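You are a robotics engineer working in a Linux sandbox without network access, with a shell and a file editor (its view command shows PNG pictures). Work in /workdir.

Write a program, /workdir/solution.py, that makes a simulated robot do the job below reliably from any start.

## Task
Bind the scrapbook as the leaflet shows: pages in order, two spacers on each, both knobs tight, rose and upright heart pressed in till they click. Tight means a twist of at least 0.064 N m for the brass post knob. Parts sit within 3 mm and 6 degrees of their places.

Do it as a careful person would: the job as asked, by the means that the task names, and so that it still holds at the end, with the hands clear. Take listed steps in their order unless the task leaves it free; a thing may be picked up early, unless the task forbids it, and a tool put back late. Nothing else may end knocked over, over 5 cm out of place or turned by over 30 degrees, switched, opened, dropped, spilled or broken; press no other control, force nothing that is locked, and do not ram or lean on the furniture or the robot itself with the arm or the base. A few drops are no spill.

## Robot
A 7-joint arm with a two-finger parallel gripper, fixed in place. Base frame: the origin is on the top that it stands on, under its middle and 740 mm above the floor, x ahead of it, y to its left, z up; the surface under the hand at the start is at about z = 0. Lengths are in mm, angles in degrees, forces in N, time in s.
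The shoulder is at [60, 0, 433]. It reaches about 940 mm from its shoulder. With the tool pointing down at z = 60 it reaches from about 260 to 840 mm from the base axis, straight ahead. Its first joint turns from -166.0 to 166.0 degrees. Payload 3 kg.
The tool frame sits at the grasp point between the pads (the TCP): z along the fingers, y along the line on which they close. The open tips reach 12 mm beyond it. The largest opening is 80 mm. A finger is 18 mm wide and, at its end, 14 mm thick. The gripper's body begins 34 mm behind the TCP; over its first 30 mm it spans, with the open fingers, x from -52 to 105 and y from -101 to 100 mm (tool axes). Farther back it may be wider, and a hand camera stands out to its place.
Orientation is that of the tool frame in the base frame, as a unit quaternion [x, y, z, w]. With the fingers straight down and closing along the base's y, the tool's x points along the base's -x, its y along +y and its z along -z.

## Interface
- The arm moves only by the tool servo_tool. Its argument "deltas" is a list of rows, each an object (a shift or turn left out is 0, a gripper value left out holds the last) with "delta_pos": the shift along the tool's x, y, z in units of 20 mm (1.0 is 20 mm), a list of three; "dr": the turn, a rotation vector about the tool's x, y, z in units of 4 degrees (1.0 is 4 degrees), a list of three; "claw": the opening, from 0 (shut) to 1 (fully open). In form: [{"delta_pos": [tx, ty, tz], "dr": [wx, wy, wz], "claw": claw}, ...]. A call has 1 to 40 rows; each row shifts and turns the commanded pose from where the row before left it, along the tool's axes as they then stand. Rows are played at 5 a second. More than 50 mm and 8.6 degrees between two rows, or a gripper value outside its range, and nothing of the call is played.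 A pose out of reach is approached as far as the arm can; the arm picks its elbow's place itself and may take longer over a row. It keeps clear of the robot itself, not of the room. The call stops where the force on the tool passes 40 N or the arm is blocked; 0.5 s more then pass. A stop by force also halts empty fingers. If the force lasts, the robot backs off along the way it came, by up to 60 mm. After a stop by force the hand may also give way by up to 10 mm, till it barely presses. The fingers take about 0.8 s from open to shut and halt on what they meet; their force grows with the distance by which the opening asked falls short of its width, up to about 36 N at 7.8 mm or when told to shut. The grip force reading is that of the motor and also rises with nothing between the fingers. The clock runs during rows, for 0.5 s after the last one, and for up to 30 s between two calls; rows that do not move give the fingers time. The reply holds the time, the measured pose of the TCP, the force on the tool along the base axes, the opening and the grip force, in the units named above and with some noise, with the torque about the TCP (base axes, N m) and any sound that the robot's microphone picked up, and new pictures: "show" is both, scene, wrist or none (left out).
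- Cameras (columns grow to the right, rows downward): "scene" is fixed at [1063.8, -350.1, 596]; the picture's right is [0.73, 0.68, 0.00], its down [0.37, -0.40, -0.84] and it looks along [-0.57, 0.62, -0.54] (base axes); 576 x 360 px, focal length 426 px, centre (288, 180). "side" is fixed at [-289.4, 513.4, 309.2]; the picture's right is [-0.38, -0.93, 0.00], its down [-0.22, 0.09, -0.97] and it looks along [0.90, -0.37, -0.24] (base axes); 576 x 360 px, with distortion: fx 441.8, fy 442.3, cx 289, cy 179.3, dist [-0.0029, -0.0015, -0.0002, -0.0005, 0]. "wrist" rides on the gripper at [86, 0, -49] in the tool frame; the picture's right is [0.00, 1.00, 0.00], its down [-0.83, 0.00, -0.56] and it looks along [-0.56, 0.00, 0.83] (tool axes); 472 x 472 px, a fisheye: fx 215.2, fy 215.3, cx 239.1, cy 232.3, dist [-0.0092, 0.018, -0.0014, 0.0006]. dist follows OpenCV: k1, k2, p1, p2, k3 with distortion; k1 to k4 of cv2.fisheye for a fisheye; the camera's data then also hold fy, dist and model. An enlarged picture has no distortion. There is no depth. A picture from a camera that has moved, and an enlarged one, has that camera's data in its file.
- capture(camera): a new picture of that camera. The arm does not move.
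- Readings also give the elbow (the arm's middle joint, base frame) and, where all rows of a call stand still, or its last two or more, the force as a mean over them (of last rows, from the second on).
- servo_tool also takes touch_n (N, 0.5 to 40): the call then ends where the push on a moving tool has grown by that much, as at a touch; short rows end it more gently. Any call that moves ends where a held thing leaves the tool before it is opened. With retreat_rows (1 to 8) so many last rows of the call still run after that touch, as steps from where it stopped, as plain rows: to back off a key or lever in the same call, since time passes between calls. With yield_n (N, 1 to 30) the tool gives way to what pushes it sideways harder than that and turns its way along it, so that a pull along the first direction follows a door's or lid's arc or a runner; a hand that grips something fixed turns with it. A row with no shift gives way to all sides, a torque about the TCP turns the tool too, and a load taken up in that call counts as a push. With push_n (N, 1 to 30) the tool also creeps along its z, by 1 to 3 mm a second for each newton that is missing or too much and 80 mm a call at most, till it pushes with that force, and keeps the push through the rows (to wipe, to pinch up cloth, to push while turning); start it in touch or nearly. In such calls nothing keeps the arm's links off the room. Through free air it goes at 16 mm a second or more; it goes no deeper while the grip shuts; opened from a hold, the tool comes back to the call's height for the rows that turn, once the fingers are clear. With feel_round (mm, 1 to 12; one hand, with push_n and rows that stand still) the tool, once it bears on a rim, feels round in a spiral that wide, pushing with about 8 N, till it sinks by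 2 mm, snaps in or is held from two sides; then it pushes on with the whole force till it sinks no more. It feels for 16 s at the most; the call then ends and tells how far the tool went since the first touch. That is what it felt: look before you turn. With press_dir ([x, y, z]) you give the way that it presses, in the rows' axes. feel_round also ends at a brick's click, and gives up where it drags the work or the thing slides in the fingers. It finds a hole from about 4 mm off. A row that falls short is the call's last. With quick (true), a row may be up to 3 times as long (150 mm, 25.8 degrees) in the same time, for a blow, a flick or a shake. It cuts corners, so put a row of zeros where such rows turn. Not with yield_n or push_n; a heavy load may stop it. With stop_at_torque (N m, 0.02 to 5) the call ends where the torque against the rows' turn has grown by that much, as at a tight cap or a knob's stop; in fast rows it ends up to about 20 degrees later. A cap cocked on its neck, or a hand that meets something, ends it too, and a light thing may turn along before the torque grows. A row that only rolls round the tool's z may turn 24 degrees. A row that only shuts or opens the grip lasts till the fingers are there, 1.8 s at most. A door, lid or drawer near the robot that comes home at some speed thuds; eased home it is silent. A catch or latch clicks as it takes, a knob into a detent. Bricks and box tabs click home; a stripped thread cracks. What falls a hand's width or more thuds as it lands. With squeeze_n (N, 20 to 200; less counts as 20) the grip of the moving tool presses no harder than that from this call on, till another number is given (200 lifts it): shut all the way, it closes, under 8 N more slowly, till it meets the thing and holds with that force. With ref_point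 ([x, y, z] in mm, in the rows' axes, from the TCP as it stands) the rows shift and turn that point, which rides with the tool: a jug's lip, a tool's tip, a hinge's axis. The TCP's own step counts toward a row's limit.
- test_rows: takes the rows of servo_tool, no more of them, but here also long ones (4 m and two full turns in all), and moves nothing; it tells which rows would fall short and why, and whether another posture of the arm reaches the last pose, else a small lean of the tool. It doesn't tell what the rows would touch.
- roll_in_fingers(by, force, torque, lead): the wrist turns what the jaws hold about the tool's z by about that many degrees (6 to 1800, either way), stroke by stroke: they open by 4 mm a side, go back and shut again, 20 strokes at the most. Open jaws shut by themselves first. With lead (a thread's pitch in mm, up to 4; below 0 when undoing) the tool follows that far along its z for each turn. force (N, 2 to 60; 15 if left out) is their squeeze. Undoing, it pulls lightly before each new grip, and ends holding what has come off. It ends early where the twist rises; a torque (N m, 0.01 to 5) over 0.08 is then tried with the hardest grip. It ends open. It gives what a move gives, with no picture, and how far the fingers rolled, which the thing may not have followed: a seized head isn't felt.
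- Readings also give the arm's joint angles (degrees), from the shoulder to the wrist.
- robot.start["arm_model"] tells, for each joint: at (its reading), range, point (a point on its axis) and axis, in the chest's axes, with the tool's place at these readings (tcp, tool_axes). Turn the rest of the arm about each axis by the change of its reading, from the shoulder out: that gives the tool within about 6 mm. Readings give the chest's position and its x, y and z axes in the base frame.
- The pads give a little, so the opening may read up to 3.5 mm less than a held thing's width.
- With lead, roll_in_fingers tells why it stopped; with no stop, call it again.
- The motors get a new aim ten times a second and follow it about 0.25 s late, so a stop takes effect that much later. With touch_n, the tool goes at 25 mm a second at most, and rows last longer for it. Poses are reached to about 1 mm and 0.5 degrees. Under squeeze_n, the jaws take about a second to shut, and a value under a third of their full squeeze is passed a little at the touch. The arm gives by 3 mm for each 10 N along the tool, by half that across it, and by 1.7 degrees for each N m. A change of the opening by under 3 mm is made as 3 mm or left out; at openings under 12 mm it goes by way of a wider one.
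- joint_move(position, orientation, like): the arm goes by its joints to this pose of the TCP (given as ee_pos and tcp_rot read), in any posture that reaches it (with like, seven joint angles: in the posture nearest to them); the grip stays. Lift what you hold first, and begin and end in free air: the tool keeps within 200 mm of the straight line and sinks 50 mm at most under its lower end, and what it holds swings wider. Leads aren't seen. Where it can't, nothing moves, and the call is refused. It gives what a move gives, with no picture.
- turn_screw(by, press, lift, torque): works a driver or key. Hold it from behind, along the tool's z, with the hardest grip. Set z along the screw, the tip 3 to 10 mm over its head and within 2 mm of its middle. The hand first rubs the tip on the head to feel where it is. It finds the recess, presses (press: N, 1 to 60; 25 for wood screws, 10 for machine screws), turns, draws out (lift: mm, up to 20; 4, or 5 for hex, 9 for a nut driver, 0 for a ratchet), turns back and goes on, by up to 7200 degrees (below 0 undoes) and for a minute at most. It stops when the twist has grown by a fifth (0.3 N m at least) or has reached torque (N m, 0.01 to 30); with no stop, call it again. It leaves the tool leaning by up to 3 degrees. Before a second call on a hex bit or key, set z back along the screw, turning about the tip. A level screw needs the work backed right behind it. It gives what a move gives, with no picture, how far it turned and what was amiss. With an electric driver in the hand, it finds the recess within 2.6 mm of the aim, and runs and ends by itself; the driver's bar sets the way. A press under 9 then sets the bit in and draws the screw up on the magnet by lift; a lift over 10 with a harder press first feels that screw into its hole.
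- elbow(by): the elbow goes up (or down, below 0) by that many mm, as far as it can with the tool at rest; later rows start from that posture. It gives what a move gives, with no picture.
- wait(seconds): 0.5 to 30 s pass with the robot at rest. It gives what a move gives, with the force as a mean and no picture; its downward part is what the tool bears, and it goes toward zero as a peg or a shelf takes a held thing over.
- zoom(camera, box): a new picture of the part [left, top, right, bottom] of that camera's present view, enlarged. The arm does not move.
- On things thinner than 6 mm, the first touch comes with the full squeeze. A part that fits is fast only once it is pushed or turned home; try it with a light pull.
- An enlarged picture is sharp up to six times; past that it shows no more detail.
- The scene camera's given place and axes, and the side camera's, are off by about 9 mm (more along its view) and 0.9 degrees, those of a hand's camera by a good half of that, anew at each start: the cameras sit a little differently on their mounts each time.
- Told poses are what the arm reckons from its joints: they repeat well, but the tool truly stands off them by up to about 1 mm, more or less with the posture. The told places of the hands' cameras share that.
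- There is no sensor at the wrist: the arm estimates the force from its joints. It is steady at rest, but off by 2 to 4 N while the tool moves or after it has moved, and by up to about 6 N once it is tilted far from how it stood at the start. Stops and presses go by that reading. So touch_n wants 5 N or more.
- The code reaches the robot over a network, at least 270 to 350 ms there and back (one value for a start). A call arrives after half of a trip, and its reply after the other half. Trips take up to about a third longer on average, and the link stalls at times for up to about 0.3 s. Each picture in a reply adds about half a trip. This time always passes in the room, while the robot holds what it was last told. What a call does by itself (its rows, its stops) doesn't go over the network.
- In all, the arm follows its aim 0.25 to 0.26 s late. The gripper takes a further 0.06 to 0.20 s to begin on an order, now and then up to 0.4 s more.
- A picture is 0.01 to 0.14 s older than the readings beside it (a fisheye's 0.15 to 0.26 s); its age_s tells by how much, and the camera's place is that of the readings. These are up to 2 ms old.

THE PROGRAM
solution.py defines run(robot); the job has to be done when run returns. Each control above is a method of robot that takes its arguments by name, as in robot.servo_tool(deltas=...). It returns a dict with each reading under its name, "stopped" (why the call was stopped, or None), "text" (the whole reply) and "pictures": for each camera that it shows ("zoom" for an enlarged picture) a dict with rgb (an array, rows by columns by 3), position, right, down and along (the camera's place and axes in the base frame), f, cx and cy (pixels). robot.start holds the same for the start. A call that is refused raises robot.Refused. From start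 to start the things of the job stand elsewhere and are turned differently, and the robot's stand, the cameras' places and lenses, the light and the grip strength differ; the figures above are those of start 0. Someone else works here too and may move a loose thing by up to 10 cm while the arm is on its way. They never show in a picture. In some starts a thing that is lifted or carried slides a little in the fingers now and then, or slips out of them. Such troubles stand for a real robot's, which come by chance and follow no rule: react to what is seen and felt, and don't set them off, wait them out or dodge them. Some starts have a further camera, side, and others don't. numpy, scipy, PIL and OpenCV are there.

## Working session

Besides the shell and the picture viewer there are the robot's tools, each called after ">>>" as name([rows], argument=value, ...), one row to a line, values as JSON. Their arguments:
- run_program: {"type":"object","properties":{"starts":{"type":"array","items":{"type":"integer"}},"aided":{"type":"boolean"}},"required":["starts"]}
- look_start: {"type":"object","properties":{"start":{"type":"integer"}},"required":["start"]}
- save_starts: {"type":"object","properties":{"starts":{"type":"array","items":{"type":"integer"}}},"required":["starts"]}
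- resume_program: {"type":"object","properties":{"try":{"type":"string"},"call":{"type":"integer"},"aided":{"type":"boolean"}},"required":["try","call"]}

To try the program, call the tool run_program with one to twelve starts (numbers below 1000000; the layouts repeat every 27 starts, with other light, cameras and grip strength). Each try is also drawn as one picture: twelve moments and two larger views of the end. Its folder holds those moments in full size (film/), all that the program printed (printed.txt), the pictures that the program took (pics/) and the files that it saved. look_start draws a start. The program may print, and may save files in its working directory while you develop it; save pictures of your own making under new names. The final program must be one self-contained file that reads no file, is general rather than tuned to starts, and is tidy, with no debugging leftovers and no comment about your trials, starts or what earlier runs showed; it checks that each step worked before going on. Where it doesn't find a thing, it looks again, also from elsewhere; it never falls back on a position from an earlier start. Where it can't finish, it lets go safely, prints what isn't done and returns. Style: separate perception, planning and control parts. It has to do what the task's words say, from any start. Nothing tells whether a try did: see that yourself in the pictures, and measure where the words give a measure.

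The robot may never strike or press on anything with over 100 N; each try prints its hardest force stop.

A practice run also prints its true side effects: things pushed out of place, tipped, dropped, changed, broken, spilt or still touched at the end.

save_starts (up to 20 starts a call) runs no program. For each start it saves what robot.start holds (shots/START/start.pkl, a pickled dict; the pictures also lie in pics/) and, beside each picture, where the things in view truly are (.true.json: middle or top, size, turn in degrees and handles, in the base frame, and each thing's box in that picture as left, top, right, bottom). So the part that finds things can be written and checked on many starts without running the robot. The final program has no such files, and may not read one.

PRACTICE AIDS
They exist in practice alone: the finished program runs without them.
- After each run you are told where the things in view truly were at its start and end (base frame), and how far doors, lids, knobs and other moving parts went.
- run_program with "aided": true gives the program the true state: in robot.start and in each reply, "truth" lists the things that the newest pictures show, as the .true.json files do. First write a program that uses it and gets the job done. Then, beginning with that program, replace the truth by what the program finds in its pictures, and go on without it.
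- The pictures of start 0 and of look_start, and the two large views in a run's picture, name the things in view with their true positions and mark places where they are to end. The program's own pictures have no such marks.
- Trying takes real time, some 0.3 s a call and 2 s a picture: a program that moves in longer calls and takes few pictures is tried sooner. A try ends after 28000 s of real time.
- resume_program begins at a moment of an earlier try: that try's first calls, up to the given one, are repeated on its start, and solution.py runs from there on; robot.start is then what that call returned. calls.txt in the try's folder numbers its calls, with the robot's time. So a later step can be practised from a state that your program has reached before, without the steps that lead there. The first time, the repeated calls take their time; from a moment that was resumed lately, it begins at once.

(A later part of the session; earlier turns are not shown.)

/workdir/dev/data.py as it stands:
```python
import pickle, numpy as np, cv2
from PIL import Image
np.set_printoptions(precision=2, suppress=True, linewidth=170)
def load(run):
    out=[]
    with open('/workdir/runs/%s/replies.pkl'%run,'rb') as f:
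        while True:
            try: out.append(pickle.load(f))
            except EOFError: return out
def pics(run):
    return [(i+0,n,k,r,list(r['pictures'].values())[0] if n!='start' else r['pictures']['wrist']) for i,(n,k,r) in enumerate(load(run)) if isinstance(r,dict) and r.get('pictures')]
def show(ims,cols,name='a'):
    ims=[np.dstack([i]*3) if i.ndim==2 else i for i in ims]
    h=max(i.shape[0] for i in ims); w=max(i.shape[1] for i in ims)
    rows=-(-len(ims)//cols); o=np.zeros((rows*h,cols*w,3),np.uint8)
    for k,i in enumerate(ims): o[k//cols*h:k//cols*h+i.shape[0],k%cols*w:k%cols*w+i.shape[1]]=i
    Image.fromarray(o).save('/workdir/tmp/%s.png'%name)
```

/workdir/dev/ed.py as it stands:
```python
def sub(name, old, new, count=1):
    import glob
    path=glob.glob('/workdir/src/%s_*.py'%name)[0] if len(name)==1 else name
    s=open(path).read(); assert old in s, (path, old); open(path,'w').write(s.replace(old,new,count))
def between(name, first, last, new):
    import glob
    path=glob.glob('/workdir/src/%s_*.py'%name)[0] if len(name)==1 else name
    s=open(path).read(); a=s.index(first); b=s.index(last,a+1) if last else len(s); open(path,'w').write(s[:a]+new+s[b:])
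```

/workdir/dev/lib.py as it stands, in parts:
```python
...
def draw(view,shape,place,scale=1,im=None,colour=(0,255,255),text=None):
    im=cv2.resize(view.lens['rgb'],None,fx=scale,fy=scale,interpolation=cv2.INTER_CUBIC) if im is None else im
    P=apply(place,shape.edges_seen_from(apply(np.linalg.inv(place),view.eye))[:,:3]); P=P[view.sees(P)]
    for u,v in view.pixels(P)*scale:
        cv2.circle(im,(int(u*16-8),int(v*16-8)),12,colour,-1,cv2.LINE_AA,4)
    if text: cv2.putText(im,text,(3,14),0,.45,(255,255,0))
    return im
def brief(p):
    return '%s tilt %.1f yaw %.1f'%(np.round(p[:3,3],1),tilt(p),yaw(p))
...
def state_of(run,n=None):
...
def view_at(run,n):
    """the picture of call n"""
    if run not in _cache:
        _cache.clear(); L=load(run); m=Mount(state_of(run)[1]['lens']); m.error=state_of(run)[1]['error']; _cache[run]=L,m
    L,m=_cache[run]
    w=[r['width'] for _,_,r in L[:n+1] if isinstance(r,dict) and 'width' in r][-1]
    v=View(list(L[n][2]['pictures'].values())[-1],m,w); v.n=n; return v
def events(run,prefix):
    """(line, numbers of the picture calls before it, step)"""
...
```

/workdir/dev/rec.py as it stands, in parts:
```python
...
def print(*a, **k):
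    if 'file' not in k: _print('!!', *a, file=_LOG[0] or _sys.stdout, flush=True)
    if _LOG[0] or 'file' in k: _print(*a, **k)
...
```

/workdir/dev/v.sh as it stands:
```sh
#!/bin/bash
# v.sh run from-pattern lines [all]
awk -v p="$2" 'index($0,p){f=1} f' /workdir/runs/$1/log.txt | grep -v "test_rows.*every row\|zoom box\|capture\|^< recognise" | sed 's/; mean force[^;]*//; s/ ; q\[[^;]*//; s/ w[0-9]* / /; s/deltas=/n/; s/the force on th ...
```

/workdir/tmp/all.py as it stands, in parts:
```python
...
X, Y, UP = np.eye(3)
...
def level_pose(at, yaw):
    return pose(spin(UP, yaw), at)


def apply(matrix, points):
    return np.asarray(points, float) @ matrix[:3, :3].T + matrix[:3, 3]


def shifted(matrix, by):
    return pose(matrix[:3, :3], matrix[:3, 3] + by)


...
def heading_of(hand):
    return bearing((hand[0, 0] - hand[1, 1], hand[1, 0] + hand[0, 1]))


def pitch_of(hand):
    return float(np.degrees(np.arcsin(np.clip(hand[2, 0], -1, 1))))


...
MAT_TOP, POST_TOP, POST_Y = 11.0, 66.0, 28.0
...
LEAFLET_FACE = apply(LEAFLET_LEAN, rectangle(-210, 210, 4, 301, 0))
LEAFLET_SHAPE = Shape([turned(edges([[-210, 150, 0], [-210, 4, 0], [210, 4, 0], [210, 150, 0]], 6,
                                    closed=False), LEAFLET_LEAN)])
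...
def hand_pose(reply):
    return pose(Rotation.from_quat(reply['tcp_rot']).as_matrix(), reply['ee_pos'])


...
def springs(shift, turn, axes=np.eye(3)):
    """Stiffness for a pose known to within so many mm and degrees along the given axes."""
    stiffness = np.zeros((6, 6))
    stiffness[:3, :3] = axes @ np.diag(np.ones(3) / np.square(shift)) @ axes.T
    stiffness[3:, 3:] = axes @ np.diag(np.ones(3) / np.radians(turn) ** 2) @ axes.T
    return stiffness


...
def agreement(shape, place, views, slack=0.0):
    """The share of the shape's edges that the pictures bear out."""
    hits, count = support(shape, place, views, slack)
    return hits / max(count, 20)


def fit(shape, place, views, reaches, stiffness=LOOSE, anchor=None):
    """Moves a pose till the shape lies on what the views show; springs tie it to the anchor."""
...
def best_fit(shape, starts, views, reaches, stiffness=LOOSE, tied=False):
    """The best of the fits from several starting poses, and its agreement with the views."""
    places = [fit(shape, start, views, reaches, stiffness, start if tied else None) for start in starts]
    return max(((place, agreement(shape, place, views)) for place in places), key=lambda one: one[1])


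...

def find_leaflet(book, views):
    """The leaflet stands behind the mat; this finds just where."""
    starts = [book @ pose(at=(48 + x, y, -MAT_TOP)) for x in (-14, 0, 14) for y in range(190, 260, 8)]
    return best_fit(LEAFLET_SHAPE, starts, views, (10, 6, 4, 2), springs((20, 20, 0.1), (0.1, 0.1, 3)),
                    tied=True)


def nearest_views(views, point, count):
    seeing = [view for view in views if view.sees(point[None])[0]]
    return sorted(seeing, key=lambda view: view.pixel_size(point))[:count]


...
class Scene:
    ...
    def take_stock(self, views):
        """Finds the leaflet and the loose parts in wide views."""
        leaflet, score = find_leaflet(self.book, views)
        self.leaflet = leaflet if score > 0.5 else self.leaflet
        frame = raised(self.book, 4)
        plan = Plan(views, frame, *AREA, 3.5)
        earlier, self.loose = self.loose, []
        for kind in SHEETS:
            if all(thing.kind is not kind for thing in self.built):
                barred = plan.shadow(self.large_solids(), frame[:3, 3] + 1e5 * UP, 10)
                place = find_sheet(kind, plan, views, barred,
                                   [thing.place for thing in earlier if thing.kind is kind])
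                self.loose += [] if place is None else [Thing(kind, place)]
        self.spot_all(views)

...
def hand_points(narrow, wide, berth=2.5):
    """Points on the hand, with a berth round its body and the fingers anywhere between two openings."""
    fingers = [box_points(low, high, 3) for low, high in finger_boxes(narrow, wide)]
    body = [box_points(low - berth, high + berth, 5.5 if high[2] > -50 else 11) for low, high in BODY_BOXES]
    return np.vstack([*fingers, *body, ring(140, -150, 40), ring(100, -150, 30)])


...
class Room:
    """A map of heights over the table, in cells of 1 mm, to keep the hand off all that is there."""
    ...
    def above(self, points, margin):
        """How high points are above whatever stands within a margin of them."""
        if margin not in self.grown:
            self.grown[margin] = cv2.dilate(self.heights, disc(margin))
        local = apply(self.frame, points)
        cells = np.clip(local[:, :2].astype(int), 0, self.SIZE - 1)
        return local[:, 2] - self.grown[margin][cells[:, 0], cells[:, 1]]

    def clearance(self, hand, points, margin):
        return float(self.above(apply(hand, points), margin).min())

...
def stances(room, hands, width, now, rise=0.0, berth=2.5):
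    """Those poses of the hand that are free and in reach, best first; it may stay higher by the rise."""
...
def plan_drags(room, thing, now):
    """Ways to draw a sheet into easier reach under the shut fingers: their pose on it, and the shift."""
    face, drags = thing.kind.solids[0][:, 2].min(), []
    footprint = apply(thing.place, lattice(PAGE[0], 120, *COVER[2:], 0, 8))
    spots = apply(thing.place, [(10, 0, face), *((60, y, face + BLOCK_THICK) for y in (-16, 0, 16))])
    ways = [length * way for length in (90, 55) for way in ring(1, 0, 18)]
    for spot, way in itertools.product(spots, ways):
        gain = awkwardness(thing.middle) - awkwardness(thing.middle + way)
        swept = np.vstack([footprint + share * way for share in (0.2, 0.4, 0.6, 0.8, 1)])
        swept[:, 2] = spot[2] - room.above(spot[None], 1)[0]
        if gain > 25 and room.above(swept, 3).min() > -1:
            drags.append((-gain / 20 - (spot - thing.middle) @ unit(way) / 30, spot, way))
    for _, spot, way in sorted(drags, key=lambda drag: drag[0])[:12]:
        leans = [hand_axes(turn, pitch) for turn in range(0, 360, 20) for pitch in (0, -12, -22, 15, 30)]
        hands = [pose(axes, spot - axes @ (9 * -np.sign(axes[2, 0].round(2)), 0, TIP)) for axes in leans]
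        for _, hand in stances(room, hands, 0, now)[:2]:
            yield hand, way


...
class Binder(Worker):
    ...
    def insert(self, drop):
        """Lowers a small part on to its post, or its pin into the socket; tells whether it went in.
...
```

```bash
cd /workdir; W=200 dev/v.sh 025_start20 "======== blue page" 32; echo; grep -n "thread False" runs/025_start21/log.txt; W=200 dev/v.sh 025_start21 "======== green page" 30
```

```text
> do ======== blue page (call 343)
< is_there True blue page [747.3, 402.1, 10.8] t0.1 y-17.8 [0.82, 0.86] 
< choose_pick cost 9.6 [-44.68, -0.0, -0.37] [25.0, -0.0] grasp [786.0, 389.6, 29.4] h-18 p25 tw309 drop [513.2, 245.4, 72.5] h0 p25 tw326 
> drag 
  #354 go n16 touch_n=6 t512.3 ; [801.1, 369.7, 36.5] ; F[-2.5, 0.8, -0.8] ; w0.0; stopped in row 9: TOUCH
> survey 
< take_stock leaflet [70.0, 221.2, -10.7] t0.2 y0.6 blue page [761, 308, 18] t0; front cover [533, 371, 19] t0; rose [649, 325, 29] 2.6; spacer [358, 191, 17] 2.4; knob [622, 249, 21] 2.8; knob [648, 
< is_there True blue page [703.5, 326.5, 10.9] t0.1 y-17.2 [0.84, 0.78] 
< choose_pick cost 2.1 [60.0, -0.0, 15.6] [-0.0, 0.0] grasp [760.8, 308.8, 26.5] h163 p-0 tw139 drop [532.5, 245.4, 69.6] h-180 p0 tw153 
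< threaded_hole None 
< measure_hold [59.91, 0.26, 15.62] [-0.6, -0.2] 0.80 (expected [59.93, 0.14, 15.87] [-0.2, -0.0]) turn 0.4 
  #392 go n11 t574.7 ; [706.0, 296.1, 103.3] ; F[0.0, 0.5, 0.0] ; w0.0; stopped in row 4: the held thing left the tool; the commanded pose is now the measured one
!! blue page: stopped in row 4: the held thing left the tool; the commanded pose is now the measured one
> recover 
> survey 
< take_stock leaflet [70.1, 221.1, -11.0] t0.2 y0.4 blue page [757, 306, 18] t0; front cover [533, 371, 19] t0; knob [649, 205, 21] 2.6; knob [624, 249, 21] 2.7; rose [650, 325, 29] 2.4; spacer [359, 
< sight_stack [0.3, 0.5, -0.2] t0.5 y0.4 
< find_on_seat [-0.8, 2.4, -1.3] t3.6 y1.3 0.34 
< find_on_seat [1.8, 0.9, 0.6] t3.1 y-0.5 0.41 
< find_on_seat [-0.4, 1.3, -6.2] t2.4 y0.3 0.49 
< is_there True blue page [698.8, 324.2, 10.9] t0.1 y-17.3 [0.82, 0.75] 
< choose_pick cost 1.7 [60.0, -0.0, 15.6] [-0.0, 0.0] grasp [756.1, 306.3, 26.5] h163 p0 tw139 drop [532.5, 245.4, 69.6] h-180 p0 tw153 
< threaded_hole None 
< measure_hold [59.96, -0.13, 15.14] [-0.1, -0.0] 0.80 (expected [60.16, -0.3, 15.77] [0.1, 0.0]) turn 0.2 
< measure_hold [59.75, -0.07, 15.29] [-0.0, 0.2] 0.77 (expected [59.96, -0.13, 15.14] [-0.1, -0.0]) turn 0.2 
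> thread [532.2, 245.1, 69.3] h180 p-0 tw152
< measure_hold [59.71, -0.26, 15.44] [0.1, 0.1] 0.75 (expected [59.75, -0.07, 15.29] [-0.0, 0.2]) turn 0.2 
< thread True depth 20.9 left 2.2 
< find_on_seat [-0.3, 0.9, -0.2] t0.2 y-0.4 0.78 
> do ======== upper spacer on the blue page (call 452)
< is_there True spacer [357.3, 191.8, 14.8] t0.0 y151.6 [0.55, 0.76] 
< choose_pick cost 0.7 [0.0, -0.0, 9.2] [0.0, -0.0] grasp [357.3, 191.8, 24.0] h137 p0 tw104 drop [472.5, 273.3, 69.6] h135 p0 tw102 

113:< thread False depth 12.4 left 47.5 
554:< thread False depth 19.8 left 3.3 
> do ======== green page (call 184)
< is_there True green page [744.9, 110.3, 10.9] t0.1 y-1.9 [0.87, 0.86] 
< choose_pick cost 1.0 [-60.0, -0.0, 15.6] [0.0, -0.0] grasp [804.9, 108.3, 26.3] h-2 p-0 tw350 drop [531.0, 95.1, 48.9] h0 p0 tw349 
< threaded_hole None 
< measure_hold [-59.86, 0.3, 15.33] [-0.1, -0.0] 0.80 (expected [-60.22, -0.01, 15.83] [-0.2, -0.1]) turn 0.2 
< measure_hold [-60.32, 0.26, 15.97] [-0.6, -0.7] 0.79 (expected [-59.86, 0.3, 15.33] [-0.1, -0.0]) turn 0.9 
> thread [531.5, 95.1, 48.6] h-0 p-1 tw349
< measure_hold [-60.24, 0.4, 15.34] [0.1, -1.0] 0.77 (expected [-60.32, 0.26, 15.97] [-0.6, -0.7]) turn 0.8 
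< thread True depth 43.4 left 1.1 
< find_on_seat [-0.4, -0.4, 0.4] t0.3 y-0.3 0.86 
> do ======== upper spacer on the green page (call 222)
< is_there True spacer [413.4, 220.0, 15.3] t0.0 y-6.1 [0.65, 0.8] 
< choose_pick cost 1.3 [0.0, -0.0, 9.2] [0.0, -0.0] grasp [413.4, 220.0, 24.5] h-81 p-0 tw247 drop [471.0, 123.1, 48.9] h-90 p0 tw253 
< measure_hold [-0.05, 0.18, 8.64] [-0.9, 0.4] 0.84 (expected [0.02, -0.0, 8.89] [-0.0, 0.3]) turn 0.8 
< measure_hold [-0.09, 0.15, 8.71] [-0.8, 0.5] 0.82 (expected [-0.05, 0.18, 8.64] [-0.9, 0.4]) turn 0.6 
> insert [471.2, 122.9, 48.4] h-91 p-1 tw253
  #248 go n20 touch_n=6 t399.5 ; [470.4, 123.3, 48.8] ; F[1.2, -0.7, 0.3] ; w14.8; stopped in row 20: TOUCH
< insert True depth 40.5 left 0.6 
< find_on_seat [-0.3, 0.0, 1.0] t0.6 y2.3 0.62 
> do ======== lower spacer on the green page (call 253)
< is_there True spacer [607.6, 219.0, 15.4] t0.0 y27.0 [0.63, 0.72] 
< choose_pick cost 3.7 [6.0, -0.0, 9.2] [0.0, -0.0] grasp [610.8, 224.1, 24.6] h-123 p0 tw215 drop [475.3, 71.3, 48.9] h-135 p0 tw215 (2.0s)
< measure_hold [5.83, 0.24, 8.88] [-1.6, 0.4] 0.80 (expected [5.87, 0.0, 9.34] [-0.2, 0.0]) turn 1.5 
< measure_hold [5.79, 0.29, 8.93] [-1.6, -0.1] 0.74 (expected [5.83, 0.24, 8.88] [-1.6, 0.4]) turn 0.5 
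> insert [475.2, 70.8, 48.8] h-135 p-2 tw216
  #285 go n20 touch_n=6 t454.6 ; [473.7, 71.1, 49.5] ; F[-0.4, -2.2, 1.3] ; w13.9; stopped in row 20: TOUCH
< insert True depth 40.6 left 0.6 
< find_on_seat [-0.4, 0.4, -0.2] t0.4 y0.6 0.38 
< find_on_seat [-0.2, -0.2, 1.4] t0.7 y-3.1 0.58 
> do ======== yellow page (call 293)
```

```bash
cd /workdir; W=200 dev/v.sh 025_start21 "======== blue page" 44;  W=330 dev/v.sh 025_start21 "take_stock" 1; echo;  W=330 dev/v.sh 025_start22 "======== lower spacer on the pink" 8
```

```text
> do ======== blue page (call 412)
< is_there True blue page [891.4, 271.8, 10.5] t0.1 y-157.9 [0.83, 0.84] 
< choose_pick cost 4.9 [38.07, -0.0, 51.72] [37.0, -0.0] grasp [834.4, 248.7, 29.0] h22 p37 tw365 drop [532.5, 95.1, 72.5] h-180 p37 tw171 
< threaded_hole None 
< measure_hold [37.89, 0.34, 51.62] [36.6, -0.5] 0.86 (expected [37.96, -0.17, 51.86] [36.7, -0.3]) turn 0.3 
< measure_hold [37.81, 0.4, 51.5] [36.6, -0.2] 0.84 (expected [37.89, 0.34, 51.62] [36.6, -0.5]) turn 0.3 
> thread [532.1, 94.8, 72.9] h180 p37 tw171
< measure_hold [37.86, 0.35, 51.43] [36.5, -0.6] 0.85 (expected [37.81, 0.4, 51.5] [36.6, -0.2]) turn 0.4 
  #442 go n5 touch_n=10 t670.3 ; [532.7, 94.5, 76.1] ; F[2.6, -1.1, 1.9] ; w65.0; stopped in row 5: TOUCH
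< thread False depth 19.8 left 3.3 
< measure_hold [44.13, 0.39, 44.26] [28.0, -0.2] 0.84 (expected [37.86, 0.35, 51.43] [36.5, -0.6]) turn 8.5 
> thread [530.8, 94.9, 72.5] h-180 p28 tw171
< measure_hold [44.39, 0.46, 43.92] [27.7, -0.4] 0.87 (expected [44.13, 0.39, 44.26] [28.0, -0.2]) turn 0.4 
< thread True depth 20.6 left 2.5 
< find_on_seat [-0.1, -0.0, 0.5] t0.5 y0.1 0.86 
> do ======== upper spacer on the blue page (call 461)
!! upper spacer on the blue page: no spacer was found
> recover 
> survey 
< take_stock leaflet [37.8, 240.0, -10.9] t0.1 y-5.7 front cover [532, 220, 18] t1; knob [643, 239, 21] 1.2; spacer [386, 279, 17] 2.5; rose [668, 169, 29] 2.5; knob [648, 110, 21] 2.8; knob [648, 54,
< spot_by_parallax [] 
< spot_by_parallax [] 
< spot_by_parallax [] 
< spot_by_parallax [] 
< sight_stack [0.6, 0.1, 0.6] t0.3 y-0.3 
< find_on_seat [0.0, -0.1, 0.4] t0.5 y-0.4 0.21 
< find_on_seat [-0.1, -0.0, -1.0] t0.2 y0.3 0.19 
< find_on_seat [-0.1, -0.0, 3.8] t0.1 y-0.7 0.23 
< is_there True spacer [386.4, 278.5, 15.2] t0.0 y61.9 [0.65, 0.7] 
< choose_pick cost 0.9 [0.0, -0.0, 9.2] [0.0, -0.0] grasp [386.4, 278.5, 24.4] h-58 p-0 tw261 drop [471.8, 123.2, 69.7] h-75 p0 tw268 
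< measure_hold [0.04, 0.27, 8.68] [-0.4, -0.2] 0.83 (expected [0.08, -0.0, 8.74] [0.1, -0.2]) turn 0.8 
< measure_hold [0.01, 0.24, 8.73] [-0.5, -0.3] 0.87 (expected [0.04, 0.27, 8.68] [-0.4, -0.2]) turn 0.4 
> insert [472.0, 123.2, 69.2] h-75 p-0 tw268
  #535 go n12 touch_n=6 t810.0 ; [472.0, 122.5, 78.8] ; F[0.1, 0.8, -1.1] ; w15.1; stopped in row 9: TOUCH
< insert True depth 10.8 left 9.6 
< find_on_seat [-0.0, -0.1, 0.3] t0.2 y-2.8 0.65 
> do ======== lower spacer on the blue page (call 540)
< is_there True spacer [323.0, 287.4, 4.0] t0.0 y10.3 [0.65, 0.68] 
< choose_pick cost 4.1 [6.0, -0.0, 9.2] [0.0, -0.0] grasp [323.5, 293.4, 13.2] h-95 p0 tw217 drop [475.7, 71.4, 69.7] h-135 p0 tw215 (1.5s)
< measure_hold [5.98, 0.29, 8.95] [-0.4, -0.5] 0.79 (expected [5.99, 0.0, 9.04] [0.3, -0.2]) turn 0.8 
< measure_hold [5.97, 0.26, 8.96] [-0.5, -0.4] 0.80 (expected [5.98, 0.29, 8.95] [-0.4, -0.5]) turn 0.1 
> insert [475.8, 71.2, 69.5] h-135 p-1 tw215
< insert True depth 20.5 left -0.1 
< find_on_seat [-0.1, 0.1, -0.0] t1.0 y-0.3 0.74 
< take_stock leaflet [48.4, 215.7, -10.9] t0.1 y-0.1 pink page [242, 215, 20] t1; green page [804, 108, 15] t1; yellow page [269, 82, 18] t0; blue page [836, 249, 15] t0; front cover [531, 221, 18] t1; spacer [386, 104, 17] 2.3; rose [666, 169, 29] 2.5; spacer [413, 219, 17] 2.0; spacer [425, 94, 17] 2.1; knob [648, 108, 21] 2.8

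> do ======== lower spacer on the pink page (call 112)
< is_there True spacer [342.5, -339.2, 14.9] t0.0 y-161.6 [0.54, 0.81] 
< is_there True spacer [334.5, -376.3, 14.9] t0.0 y0.3 [0.59, 0.73] 
< choose_pick cost 2.2 [0.0, -0.0, 9.2] [0.0, -0.0] grasp [342.5, -339.2, 24.1] h-147 p-0 tw264 drop [167.0, -422.1, 45.8] h-165 p0 tw271 
!! lower spacer on the pink page: the spacer is not where it was
> recover 
> survey 
< take_stock leaflet [48.5, 216.4, -10.7] t0.2 y0.0 green page [168, -814, 16] t10; yellow page [183, -221, 18] t0; blue page [335, -730, 17] t0; front cover [321, -482, 19] t0; rose [274, -599, 29] 2.6; spacer [321, -257, 17] 2.4; spacer [121, -537, 17] 2.5; spacer [311, -559, 17] 2.3; spacer [52, -359, 6] 1.9; spacer [334, -37
```

```bash
cd /workdir; for r in runs/024_* runs/025_*; do echo $r $(grep -h "take_stock" $r/log.txt | sed 's/< take_stock leaflet //; s/ t[0-9.]* / /' | awk '{print $1 $2 $3 " " $4 " |"}'); done; grep -h take_stock runs/025_start21/log.txt | cut -c1-700;  W=200 dev/v.sh 025_start21 "======== pink page" 30
```

```text
runs/024_start35 [59.8,216.5,-10.9] y-1.7 | [60.2,217.4,-10.8] y-1.8 |
runs/024_start37 [47.3,223.5,-11.0] y-0.5 | [47.5,223.8,-10.7] y-0.3 | [46.9,223.4,-10.9] y-0.4 |
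runs/024_start38 [52.9,216.4,-10.9] y0.9 | [52.6,216.2,-10.7] y1.1 |
runs/024_start40 [42.1,221.5,-10.9] y-0.5 | [42.3,221.8,-10.7] y-0.6 | [38.6,221.0,-10.8] y0.3 |
runs/025_start20 [70.1,221.1,-10.9] y0.5 | [70.0,221.2,-10.7] y0.6 | [70.1,221.1,-11.0] y0.4 |
runs/025_start21 [48.4,215.7,-10.9] y-0.1 | [31.7,184.8,-11.0] y-0.1 | [37.8,240.0,-10.9] y-5.7 | [36.2,242.5,-11.1] y-4.1 |
runs/025_start22 [48.8,216.2,-10.9] y-0.1 | [48.5,216.4,-10.7] y0.0 | [48.2,216.5,-10.9] y-0.1 |
runs/025_start64 [47.6,222.7,-10.9] y-0.4 | [47.7,223.3,-10.7] y-0.3 |
< take_stock leaflet [48.4, 215.7, -10.9] t0.1 y-0.1 pink page [242, 215, 20] t1; green page [804, 108, 15] t1; yellow page [269, 82, 18] t0; blue page [836, 249, 15] t0; front cover [531, 221, 18] t1; spacer [386, 104, 17] 2.3; rose [666, 169, 29] 2.5; spacer [413, 219, 17] 2.0; spacer [425, 94, 17] 2.1; knob [648, 108, 21] 2.8; knob [648, 54, 21] 2.8; spacer [444, 12, 17] 2.3; spacer [386, 279, 17] 2.4; spacer [608, 219, 17] 2.1; spacer [322, 288, 6] 2.3; knob [649, 236, 21] 1.2; knob [676, 261, 21] 2.6; spacer [354, -121, 6] 2.0 (14.9s)
< take_stock leaflet [31.7, 184.8, -11.0] t0.0 y-0.1 pink page [234, 262, 19] t0; green page [805, 108, 17] t1; yellow page [269, 83, 18] t0; blue page [835, 249, 18] t0; front cover [531, 221, 20] t0; rose [668, 171, 29] 2.6; spacer [445, 12, 17] 2.5; knob [648, 110, 21] 2.9; spacer [608, 218, 17] 2.2; spacer [413, 219, 17] 2.4; knob [650, 237, 21] 1.1; knob [676, 261, 21] 2.4; spacer [424, 96, 17] 2.5; knob [648, 56, 21] 2.9; spacer [354, -120, 6] 1.9; spacer [385, 106, 17] 2.1 (18.1s)
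< take_stock leaflet [37.8, 240.0, -10.9] t0.1 y-5.7 front cover [532, 220, 18] t1; knob [643, 239, 21] 1.2; spacer [386, 279, 17] 2.5; rose [668, 169, 29] 2.5; knob [648, 110, 21] 2.8; knob [648, 54, 21] 2.8; knob [645, 176, 21] 1.1; knob [674, 263, 21] 2.8; spacer [322, 288, 6] 2.1 (4.6s)
< take_stock leaflet [36.2, 242.5, -11.1] t0.3 y-4.1 rose [669, 170, 29] 2.6; knob [649, 236, 21] 1.1; knob [676, 263, 21] 2.6; knob [638, 53, 21] 2.9 (5.2s)
> do ======== pink page (call 27)
< is_there True pink page [249.6, 275.3, 10.9] t0.1 y-98.1 [0.87, 0.48] 
< choose_pick cost 8.1 [40.46, -0.0, 11.61] [-7.0, -0.0] grasp [244.2, 236.9, 27.4] h82 p-7 tw388 drop [509.8, 95.1, 39.3] h-180 p-7 tw167 
> drag 
  #38 go n16 touch_n=6 t78.5 ; [248.1, 264.5, 25.9] ; F[-0.1, -1.8, -0.2] ; w0.0; stopped in row 8: TOUCH
> survey 
< take_stock leaflet [31.7, 184.8, -11.0] t0.0 y-0.1 pink page [234, 262, 19] t0; green page [805, 108, 17] t1; yellow page [269, 83, 18] t0; blue page [835, 249, 18] t0; front cover [531, 221, 20] t0
< is_there True pink page [240.9, 322.3, 11.3] t0.3 y-96.7 [0.81, 0.86] 
< choose_pick cost 4.0 [-74.0, -0.0, 15.6] [0.0, -0.0] grasp [232.3, 248.8, 27.1] h-97 p0 tw208 drop [545.0, 95.1, 38.5] h0 p0 tw349 
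  #74 go n6 touch_n=8 t150.5 ; [231.6, 249.7, 26.3] ; F[2.8, 0.7, 0.2] ; w73.7; stopped in row 6: TOUCH
< threaded_hole None 
< measure_hold [-75.92, -0.17, 16.71] [-0.3, -0.4] 0.72 (expected [-73.45, -0.31, 16.45] [-0.3, -0.1]) turn 0.3 
< measure_hold [-76.43, -0.2, 16.9] [-0.3, -0.2] 0.74 (expected [-75.92, -0.17, 16.71] [-0.3, -0.4]) turn 0.3 
> thread [547.5, 95.6, 39.4] h1 p-0 tw350
< measure_hold [-75.62, 0.08, 9.48] [6.1, -0.3] 0.76 (expected [-76.43, -0.2, 16.9] [-0.3, -0.2]) turn 6.4 
< thread False depth 12.4 left 47.5 
< measure_hold [-75.41, -0.06, 9.47] [6.0, -0.1] 0.77 (expected [-75.62, 0.08, 9.48] [6.1, -0.3]) turn 0.3 
> thread [545.0, 95.4, 40.2] h0 p6 tw349
< measure_hold [-75.24, 0.05, 9.43] [6.3, 0.0] 0.75 (expected [-75.41, -0.06, 9.47] [6.0, -0.1]) turn 0.3 
< thread True depth 54.0 left 0.7 
< find_on_seat [0.8, 0.0, 0.3] t0.2 y0.2 0.88 
> do ======== upper spacer on the pink page (call 112)
< is_there True spacer [445.4, 13.2, 15.0] t0.0 y156.2 [0.68, 0.81] 
< choose_pick cost 1.7 [0.0, -0.0, 9.2] [0.0, -0.0] grasp [445.4, 13.2, 24.2] h96 p-0 tw94 drop [471.0, 123.1, 45.6] h120 p0 tw103 
< measure_hold [0.71, 0.07, 8.56] [-0.9, 0.2] 0.80 (expected [0.75, -0.0, 8.76] [0.1, -0.1]) turn 1.0 
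< measure_hold [0.66, 0.07, 8.59] [-0.9, 0.3] 0.82 (expected [0.71, 0.07, 8.56] [-0.9, 0.2]) turn 0.2 
> insert [471.2, 122.6, 45.7] h120 p-1 tw103
< insert True depth 44.3 left -0.5 
< find_on_seat [-0.3, -0.2, 0.6] t0.7 y-1.1 0.59 
> do ======== lower spacer on the pink page (call 148)
```

```bash
cd /workdir/dev; cat > u23.py <<'EOF'
from lib import *
run='025_start21'; S,d=state_of(run)
ims=[]
for line,P,step in events(run,'< take_stock'):
    m=re.match(r'< take_stock leaflet (\[.*?\]) t[\d.]+ y([-\d.]+)',line); at,y=eval(m.group(1)),float(m.group(2))
    print(at,y,P)
    n=len(ims)//3
    Ps=P[-3:] if n%2==0 else P[-6:]
    V=[view_at(run,p) for p in Ps]
    place=S.book@level_pose(at,y); first=S.book@level_pose([48.4,215.7,-10.9],-0.1)
    print('  fit',agreement(LEAFLET_SHAPE,place,V),'first',agreement(LEAFLET_SHAPE,first,V),'refit',brief(np.linalg.inv(S.book)@fit(LEAFLET_SHAPE,first,V,(6,4,2),springs((20,20,.1),(.1,.1,3)),first)))
    for v in (V if len(V)==3 else [V[0],V[3],V[4]]):
        im=draw(v,LEAFLET_SHAPE,place,1); ims.append(draw(v,LEAFLET_SHAPE,first,1,im,(255,0,0),str(v.n)))
show(ims,3)
EOF
python u23.py
```

```text
[48.4, 215.7, -10.9] -0.1 [6, 9, 12, 15, 18, 21, 24, 27]
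  fit 0.6279743185559624 first 0.6279743185559624 refit [ 47.  216.9 -10.8] tilt 0.1 yaw 0.3
[31.7, 184.8, -11.0] -0.1 [30, 33, 43, 46, 49, 52, 55, 58]
  fit 0.4600546291379227 first 0.14475919466919532 refit [ 49.1 217.2 -10.9] tilt 0.0 yaw 1.3
[37.8, 240.0, -10.9] -5.7 [433, 441, 447, 455, 461, 465, 468, 471]
  fit 0.5920582596076525 first 0.1484525709056041 refit [ 45.8 217.  -10.9] tilt 0.0 yaw -0.5
[36.2, 242.5, -11.1] -4.1 [656, 660, 664, 667, 670, 673, 676, 679]
  fit 0.5758457792693218 first 0.15555739139105348 refit [ 47.5 217.2 -10.9] tilt 0.0 yaw -0.2
```

View /workdir/tmp/a.png

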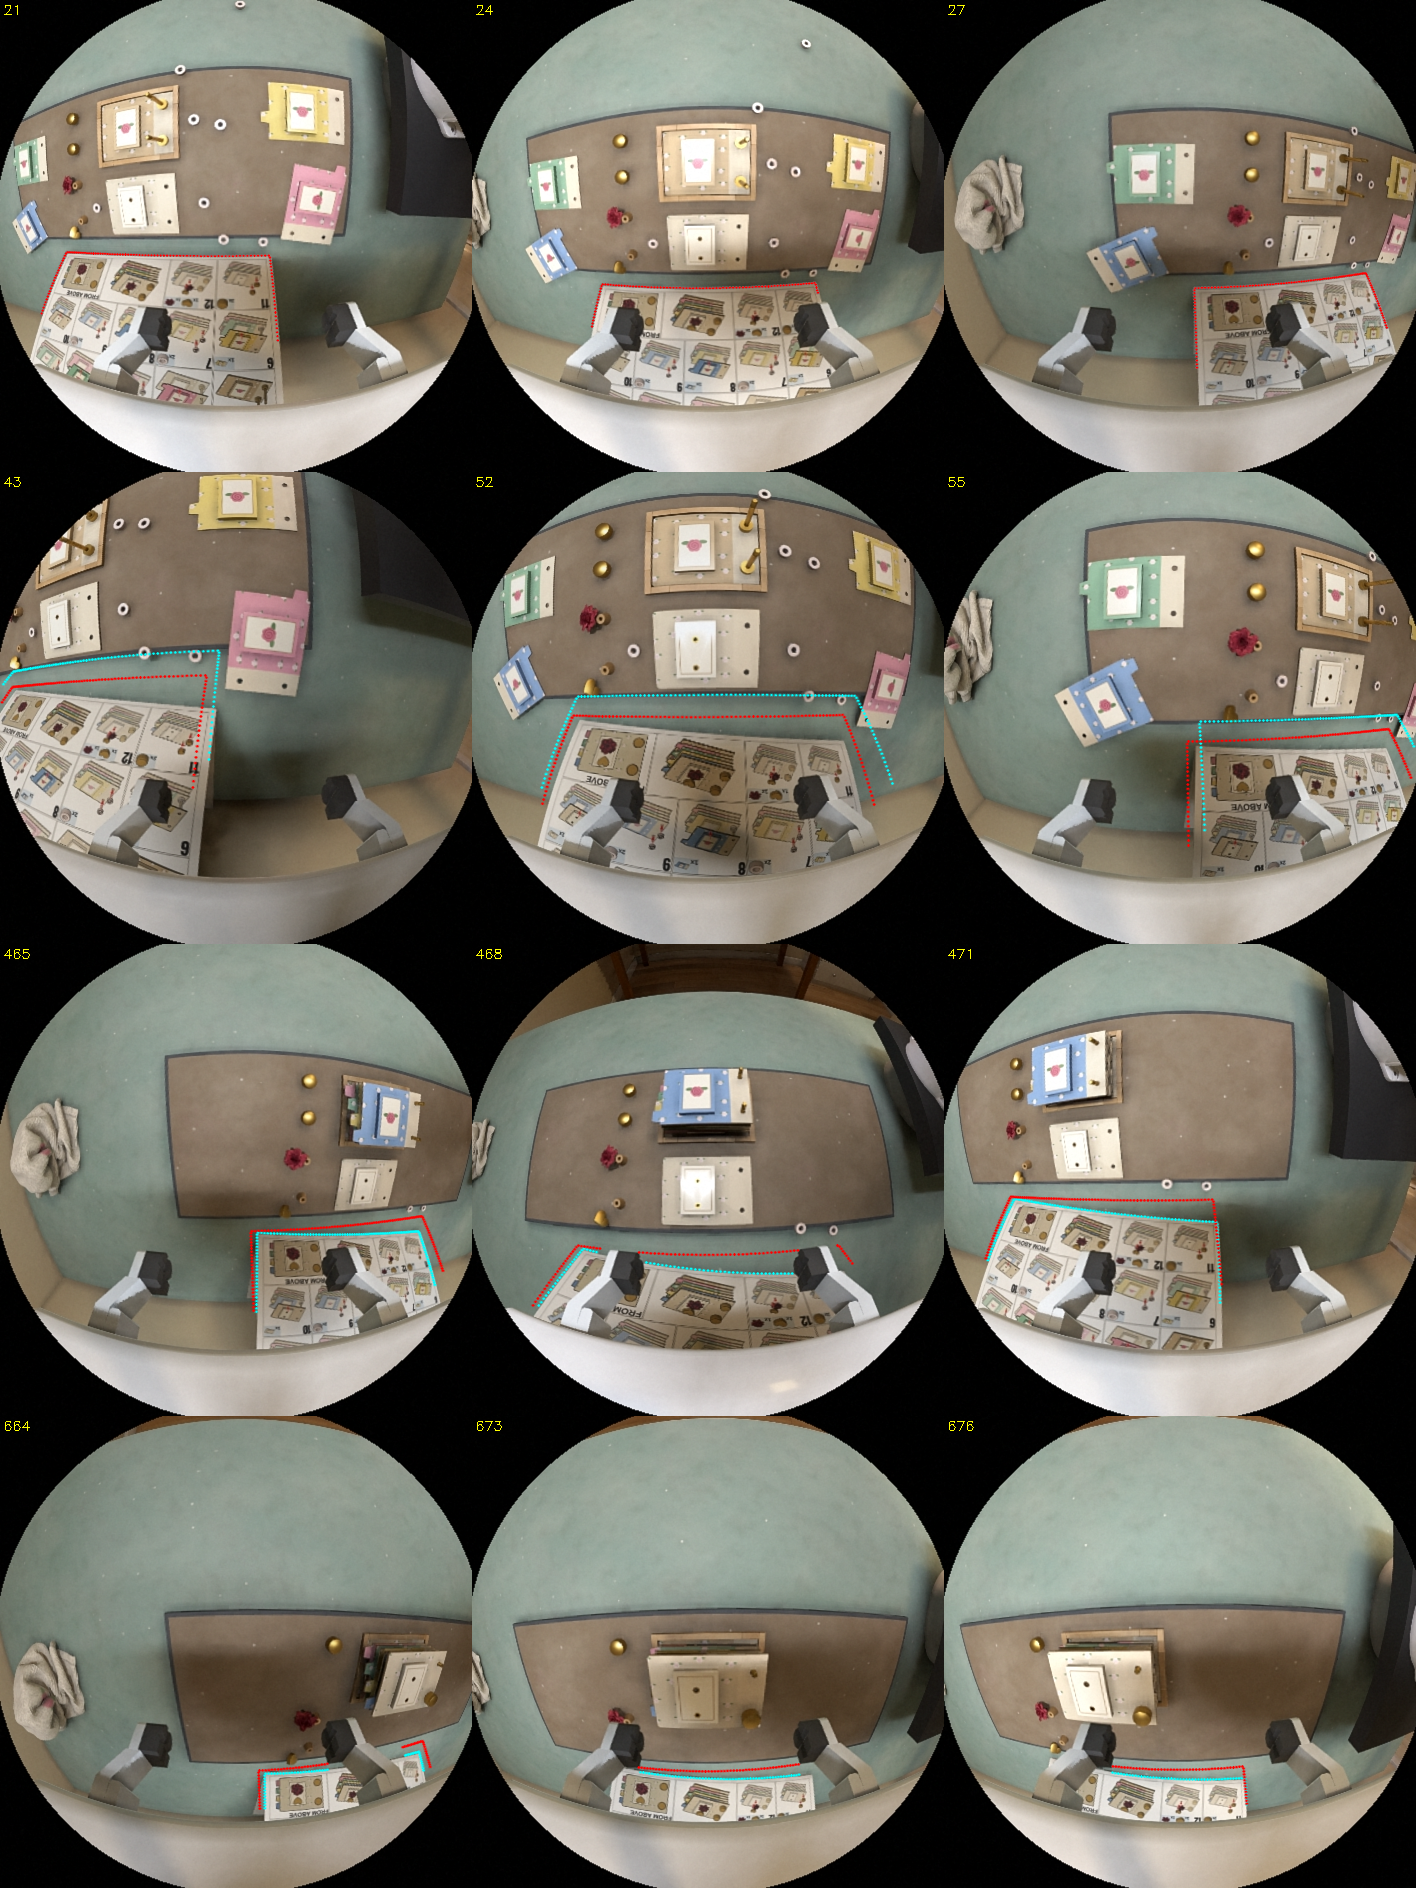

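```bash
cd /workdir; sed -n '/#28 /,/#44 /p' runs/025_start21/log.txt | grep -v test_rows | cut -c1-230; cd dev; cat > u24.py <<'EOF'
from lib import *
run='025_start21'; S,d=state_of(run,30); L=load(run)
class Only:
    book=S.book
    def solids(self):
        f=apply(S.leaflet,LEAFLET_FACE); return [np.vstack([f,f*[1,1,0]])]
room=Room(Only())
for n in range(28,44):
    r=L[n][2]
    if isinstance(r,dict) and 'ee_pos' in r and L[n][0]=='servo_tool':
        h=hand_pose(r); P=hand_points(0,int(r['width'])//4*4,0); a=room.above(apply(h,P),1); a[room.grown[1][tuple(np.clip(apply(room.frame,apply(h,P))[:,:2].astype(int),0,room.SIZE-1).T)]<=0]=999
        print(n,np.round(h[:3,3]),'h%.0f p%.0f'%(heading_of(h),pitch_of(h)),'clear %.0f'%a.min(),np.round(P[a.argmin()]),r['wrist_force'])
EOF
python u24.py
```

```text
  #29 w90 go deltas=16 t62.0 ; [309.9, 242.0, 138.4] ; F[0.5, 0.0, -1.0] ; mean force: [0.38, -0.12, -0.99] ; w80.0 ; q[7.2, 16.0, 25.0, 159.5, -49.2, 8.8, 58.1]
  #30 w91 capture  taken
  #32 w98 go deltas=29 t69.7 ; [255.8, 231.4, 100.1] ; F[0.0, -1.7, -2.0] ; mean force: [0.1, -1.48, -1.88] ; w80.0 ; q[-20.7, 38.7, 53.0, 153.8, -68.1, 39.0, -134.9]
  #33 w100 zoom box=[135, 127, 350, 343] 1.79 times; it has an f, cx and cy of its own
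< is_there True pink page [249.6, 275.3, 10.9] t0.1 y-98.1 [0.87, 0.48] 
< choose_pick cost 8.1 w66 part at [40.46, -0.0, 11.61] z-axis [-7.0, -0.0] grasp [244.2, 236.9, 27.4] h82 p-7 tw388 drop [509.8, 95.1, 39.3] h-180 p-7 tw167 
> drag 
  #37 w105 go deltas=7 t75.1 ; [248.8, 264.9, 64.8] ; F[-0.8, -1.1, 0.3] ; mean force: [-0.62, -1.26, 0.12] ; w0.0 ; q[-9.5, 43.8, 41.7, 149.9, -100.3, 28.1, -74.9]
  #38 w109 go deltas=16 touch_n=6 t78.5 ; [248.1, 264.5, 25.9] ; F[-0.1, -1.8, -0.2] ; w0.0 ; q[-6.3, 51.3, 37.2, 145.3, -107.8, 29.9, -70.4] ; stopped in row 8: the force on the tool changed by as much as was asked; the commanded
  #39 w121 go deltas=17 t82.8 ; [232.3, 352.6, 23.4] ; F[0.3, -2.2, -0.6] ; w0.0 ; q[2.8, 57.2, 42.2, 136.7, -98.5, 34.8, -70.6]
  #40 w123 go deltas=5 t84.7 ; [231.9, 352.5, 53.2] ; F[-1.0, -0.6, -1.6] ; w0.0 ; q[0.6, 52.4, 45.5, 140.0, -93.4, 34.6, -73.5]
> survey 
  #42 w127 go deltas=22 t90.4 ; [265.8, 333.1, 198.8] ; F[0.0, -1.9, 0.1] ; w79.8 ; q[-7.6, 17.9, 64.4, 147.1, -36.1, 44.1, -2.2]
  #43 w128 capture  taken
29 [310. 242. 138.] h-158 p-0 clear 164 [ -64.  125. -150.] [0.5, 0.0, -1.0]
32 [256. 231. 100.] h52 p-15 clear 73 [ 133.  -43. -150.] [0.0, -1.7, -2.0]
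37 [249. 265.  65.] h20 p-0 clear 90 [ 113.  -82. -150.] [-0.8, -1.1, 0.3]
38 [248. 264.  26.] h20 p-0 clear 51 [ 113.  -82. -150.] [-0.1, -1.8, -0.2]
39 [232. 353.  23.] h20 p0 clear -92 [110. -14. -45.] [0.3, -2.2, -0.6]
40 [232. 352.  53.] h20 p-0 clear -65 [110. -14. -45.] [-1.0, -0.6, -1.6]
42 [266. 333. 199.] h-90 p15 clear 77 [ -82. -113. -150.] [0.0, -1.9, 0.1]
```

```bash
cd /workdir; cat > /tmp/e1.py <<'EOF'
import sys; sys.path.insert(0,'/workdir/dev')
from ed import *
sub('f','''        for _, hand in stances(room, hands, 0, now)[:2]:
            yield hand, way
''','''        hands = [hand for hand in hands if all(
            room.clearance(shifted(hand, share * way + 1.5 * UP), hand_points(0, 0), 6) > 0
            for share in np.linspace(0, 1, 10))]
        for _, hand in stances(room, hands, 0, now)[:2]:
            yield hand, way
''')
between('e','def find_leaflet(','def nearest_views(','''def find_leaflet(book, views, last_seen):
    """The leaflet stands behind the mat; this finds just where."""
    stiffness = springs((20, 20, 0.1), (0.1, 0.1, 3))
    if last_seen is not None:
        place, score = best_fit(LEAFLET_SHAPE, [last_seen], views, (4, 2), stiffness, tied=True)
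        if score > 0.5:
            return place
    starts = [book @ level_pose((48 + x, y, -MAT_TOP), turn)
              for x in (-16, 0, 16) for y in range(194, 270, 8) for turn in (-5, 0, 5)]
    place, score = best_fit(LEAFLET_SHAPE, starts, views, (10, 6, 4, 2), stiffness, tied=True)
    return place if score > 0.5 else last_seen


''')
sub('e','''        leaflet, score = find_leaflet(self.book, views)
        self.leaflet = leaflet if score > 0.5 else self.leaflet
''','''        self.leaflet = find_leaflet(self.book, views, self.leaflet)
''')
EOF
grep -c "^> unwind" runs/018_*/log.txt runs/02[0-5]_*/log.txt | grep -v ":0"; grep -c joint_move runs/018_*/log.txt runs/02[0-5]_*/log.txt | grep -v ":0"; cat src/d_fit.py | sed -n 1,139p
```

```text
runs/020_start10/log.txt:5
runs/020_start11/log.txt:4
runs/020_start11/log.txt:2


FAINT_EDGE = 0.07


def find_edges(shape, place, view, reach):
    """Searches the picture across each of the shape's edges, up to reach mm to either side.

    Gives the edge points, the direction searched, how far off the edge was found, and how
    distinct it is (0 to 1).
    """
    rows = turned(shape.edges_seen_from(apply(np.linalg.inv(place), view.eye)), place)
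    rows = rows[view.sees(rows[:, :3])]
    if not len(rows):
        return np.zeros((0, 8))
    points, cues = rows[:, :3], rows[:, 9:]
    across = unit(np.cross(rows[:, 3:6], view.eye - points))
    pixel = view.pixel_size(place[:3, 3])
    spacing = max(0.6 * pixel, reach / 9)
    count = max(3, int(round(reach / spacing)))
    offsets = np.arange(-count - 3, count + 4) * spacing
    blur = 0.75 * 2 ** max(0, int(round(np.log2(spacing / pixel))))
    profile = view.tones_at(points[:, None] + offsets[:, None] * across[:, None], blur)
    drop = profile[:, :-4] - profile[:, 4:]
    strength = np.where(cues.any(1)[:, None], np.maximum(np.sum(drop * cues[:, None], -1), 0),
                        np.linalg.norm(drop * [1.0, 1.5, 1.5], axis=-1))
    before, here, after = strength[:, :-2], strength[:, 1:-1], strength[:, 2:]
    offsets = offsets[3:-3]
    distinct = here ** 2 / (here ** 2 + FAINT_EDGE ** 2) * ((here >= before) & (here > after))
    best = np.argmax(distinct * here ** 0.3 * np.exp(-(offsets / offsets[-1]) ** 2), axis=1)
    before, here, after, distinct = (a[np.arange(len(best)), best]
                                     for a in (before, here, after, distinct))
    between = np.clip((after - before) / (2 * (2 * here - before - after) + 1e-9), -0.5, 0.5)
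    return np.c_[points, across, offsets[best] + between * spacing, distinct]


def find_petal_tips(shape, place, view, reach):
    """Like find_edges, for the rose: compares how far out its petals reach in every direction."""
    tips = apply(place, shape.bodies[0])
    middle = tips.mean(0)
    axes = turn_between(UP, unit(view.eye - middle))

    def flat(rays):
        local = rays @ axes
        return local[:, :2] / -local[:, 2:] * np.linalg.norm(view.eye - middle)

    ways = ring(1, 0, 48)
    expected = flat(tips - view.eye) @ ways[:, :2].T
    seen = flat(view.rays(view.red_outline)) @ ways[:, :2].T
    seen = seen[(seen - expected.max(0)).max(1) < 3 + 2 * reach]
    offsets = seen.max(0, initial=-99) - expected.max(0)
    outermost = tips[expected.argmax(0)]
    found = np.c_[outermost, ways @ axes.T, offsets, np.abs(offsets) < 2 * reach]
    return found[view.sees(outermost)]


def moved(place, twist):
    """A pose after a small shift (mm) and a turn (rad) about its own origin."""
    return pose(cv2.Rodrigues(twist[3:])[0] @ place[:3, :3], place[:3, 3] + twist[:3])


def twist_between(a, b):
    return np.r_[b[:3, 3] - a[:3, 3], cv2.Rodrigues(b[:3, :3] @ a[:3, :3].T)[0][:, 0]]


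def slopes(found, about):
    """How the edge offsets change with a twist about a point."""
    return np.c_[found[:, 3:6], np.cross(found[:, :3] - about, found[:, 3:6])]


def solve(slope, offsets, weights, scale, stiffness, pull):
    """Robust least squares, with springs that pull the unknowns towards given values."""
    step = np.zeros(slope.shape[1])
    for _ in range(4):
        weight = weights / (1 + ((offsets - slope @ step) / scale) ** 2) / (0.3 + scale) ** 2
        step = np.linalg.solve(slope.T @ (slope * weight[:, None]) + stiffness,
                               slope.T @ (weight * offsets) + stiffness @ pull)
    return step


def springs(shift, turn, axes=np.eye(3)):
    """Stiffness for a pose known to within so many mm and degrees along the given axes."""
    stiffness = np.zeros((6, 6))
    stiffness[:3, :3] = axes @ np.diag(np.ones(3) / np.square(shift)) @ axes.T
    stiffness[3:, 3:] = axes @ np.diag(np.ones(3) / np.radians(turn) ** 2) @ axes.T
    return stiffness


LOOSE = springs(6, 20)


def evidence(shape, place, view, reach):
    return (find_petal_tips if shape is ROSE_SHAPE else find_edges)(shape, place, view, reach)


def support(shape, place, views, slack=0.0):
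    """How many of the shape's edge points the pictures bear out, and how many are in view."""
    hits, count = 0.0, 0
    for view in views:
        near = max(slack, shape.slack, 1.3 * view.pixel_size(place[:3, 3]))
        found = evidence(shape, place, view, 2 * near)
        hits, count = hits + np.sum(found[:, 7] * np.exp(-(found[:, 6] / near) ** 2)), count + len(found)
    return float(hits), count


def agreement(shape, place, views, slack=0.0):
    """The share of the shape's edges that the pictures bear out."""
    hits, count = support(shape, place, views, slack)
    return hits / max(count, 20)


def fit(shape, place, views, reaches, stiffness=LOOSE, anchor=None):
    """Moves a pose till the shape lies on what the views show; springs tie it to the anchor."""
    for reach in reaches if views else ():
        found = np.vstack([evidence(shape, place, view, reach) for view in views])
        pull = np.zeros(6) if anchor is None else twist_between(place, anchor)
        place = moved(place, solve(slopes(found, place[:3, 3]), found[:, 6], found[:, 7],
                                   reach / 3, stiffness, pull))
    return place


def calibrate(mount, shape, place, views, reaches):
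    """Finds the camera's error on its mount together with the pose of a thing that lies level."""
    level = level_pose(place[:3, 3], yaw(place))
    stiffness = np.zeros((12, 12))
    stiffness[:6, :6], stiffness[6:, 6:] = springs((30, 30, 0.1), (0.03, 0.03, 10)), springs(8, 1)
    for reach in reaches:
        rows, slope = [], []
        for view in views:
            found = find_edges(shape, place, view, reach)
            by_camera = -slopes(found, view.eye) @ np.kron(np.eye(2), view.camera[:3, :3])
            rows.append(found)
            slope.append(np.c_[slopes(found, place[:3, 3]), by_camera])
        found = np.vstack(rows)
        pull = np.r_[twist_between(place, level), twist_between(mount.error, np.eye(4))]
        step = solve(np.vstack(slope), found[:, 6], found[:, 7], reach / 3, stiffness, pull)
        place = moved(place, step[:6])
        mount.error = mount.error @ moved(np.eye(4), step[6:])
    return place
```

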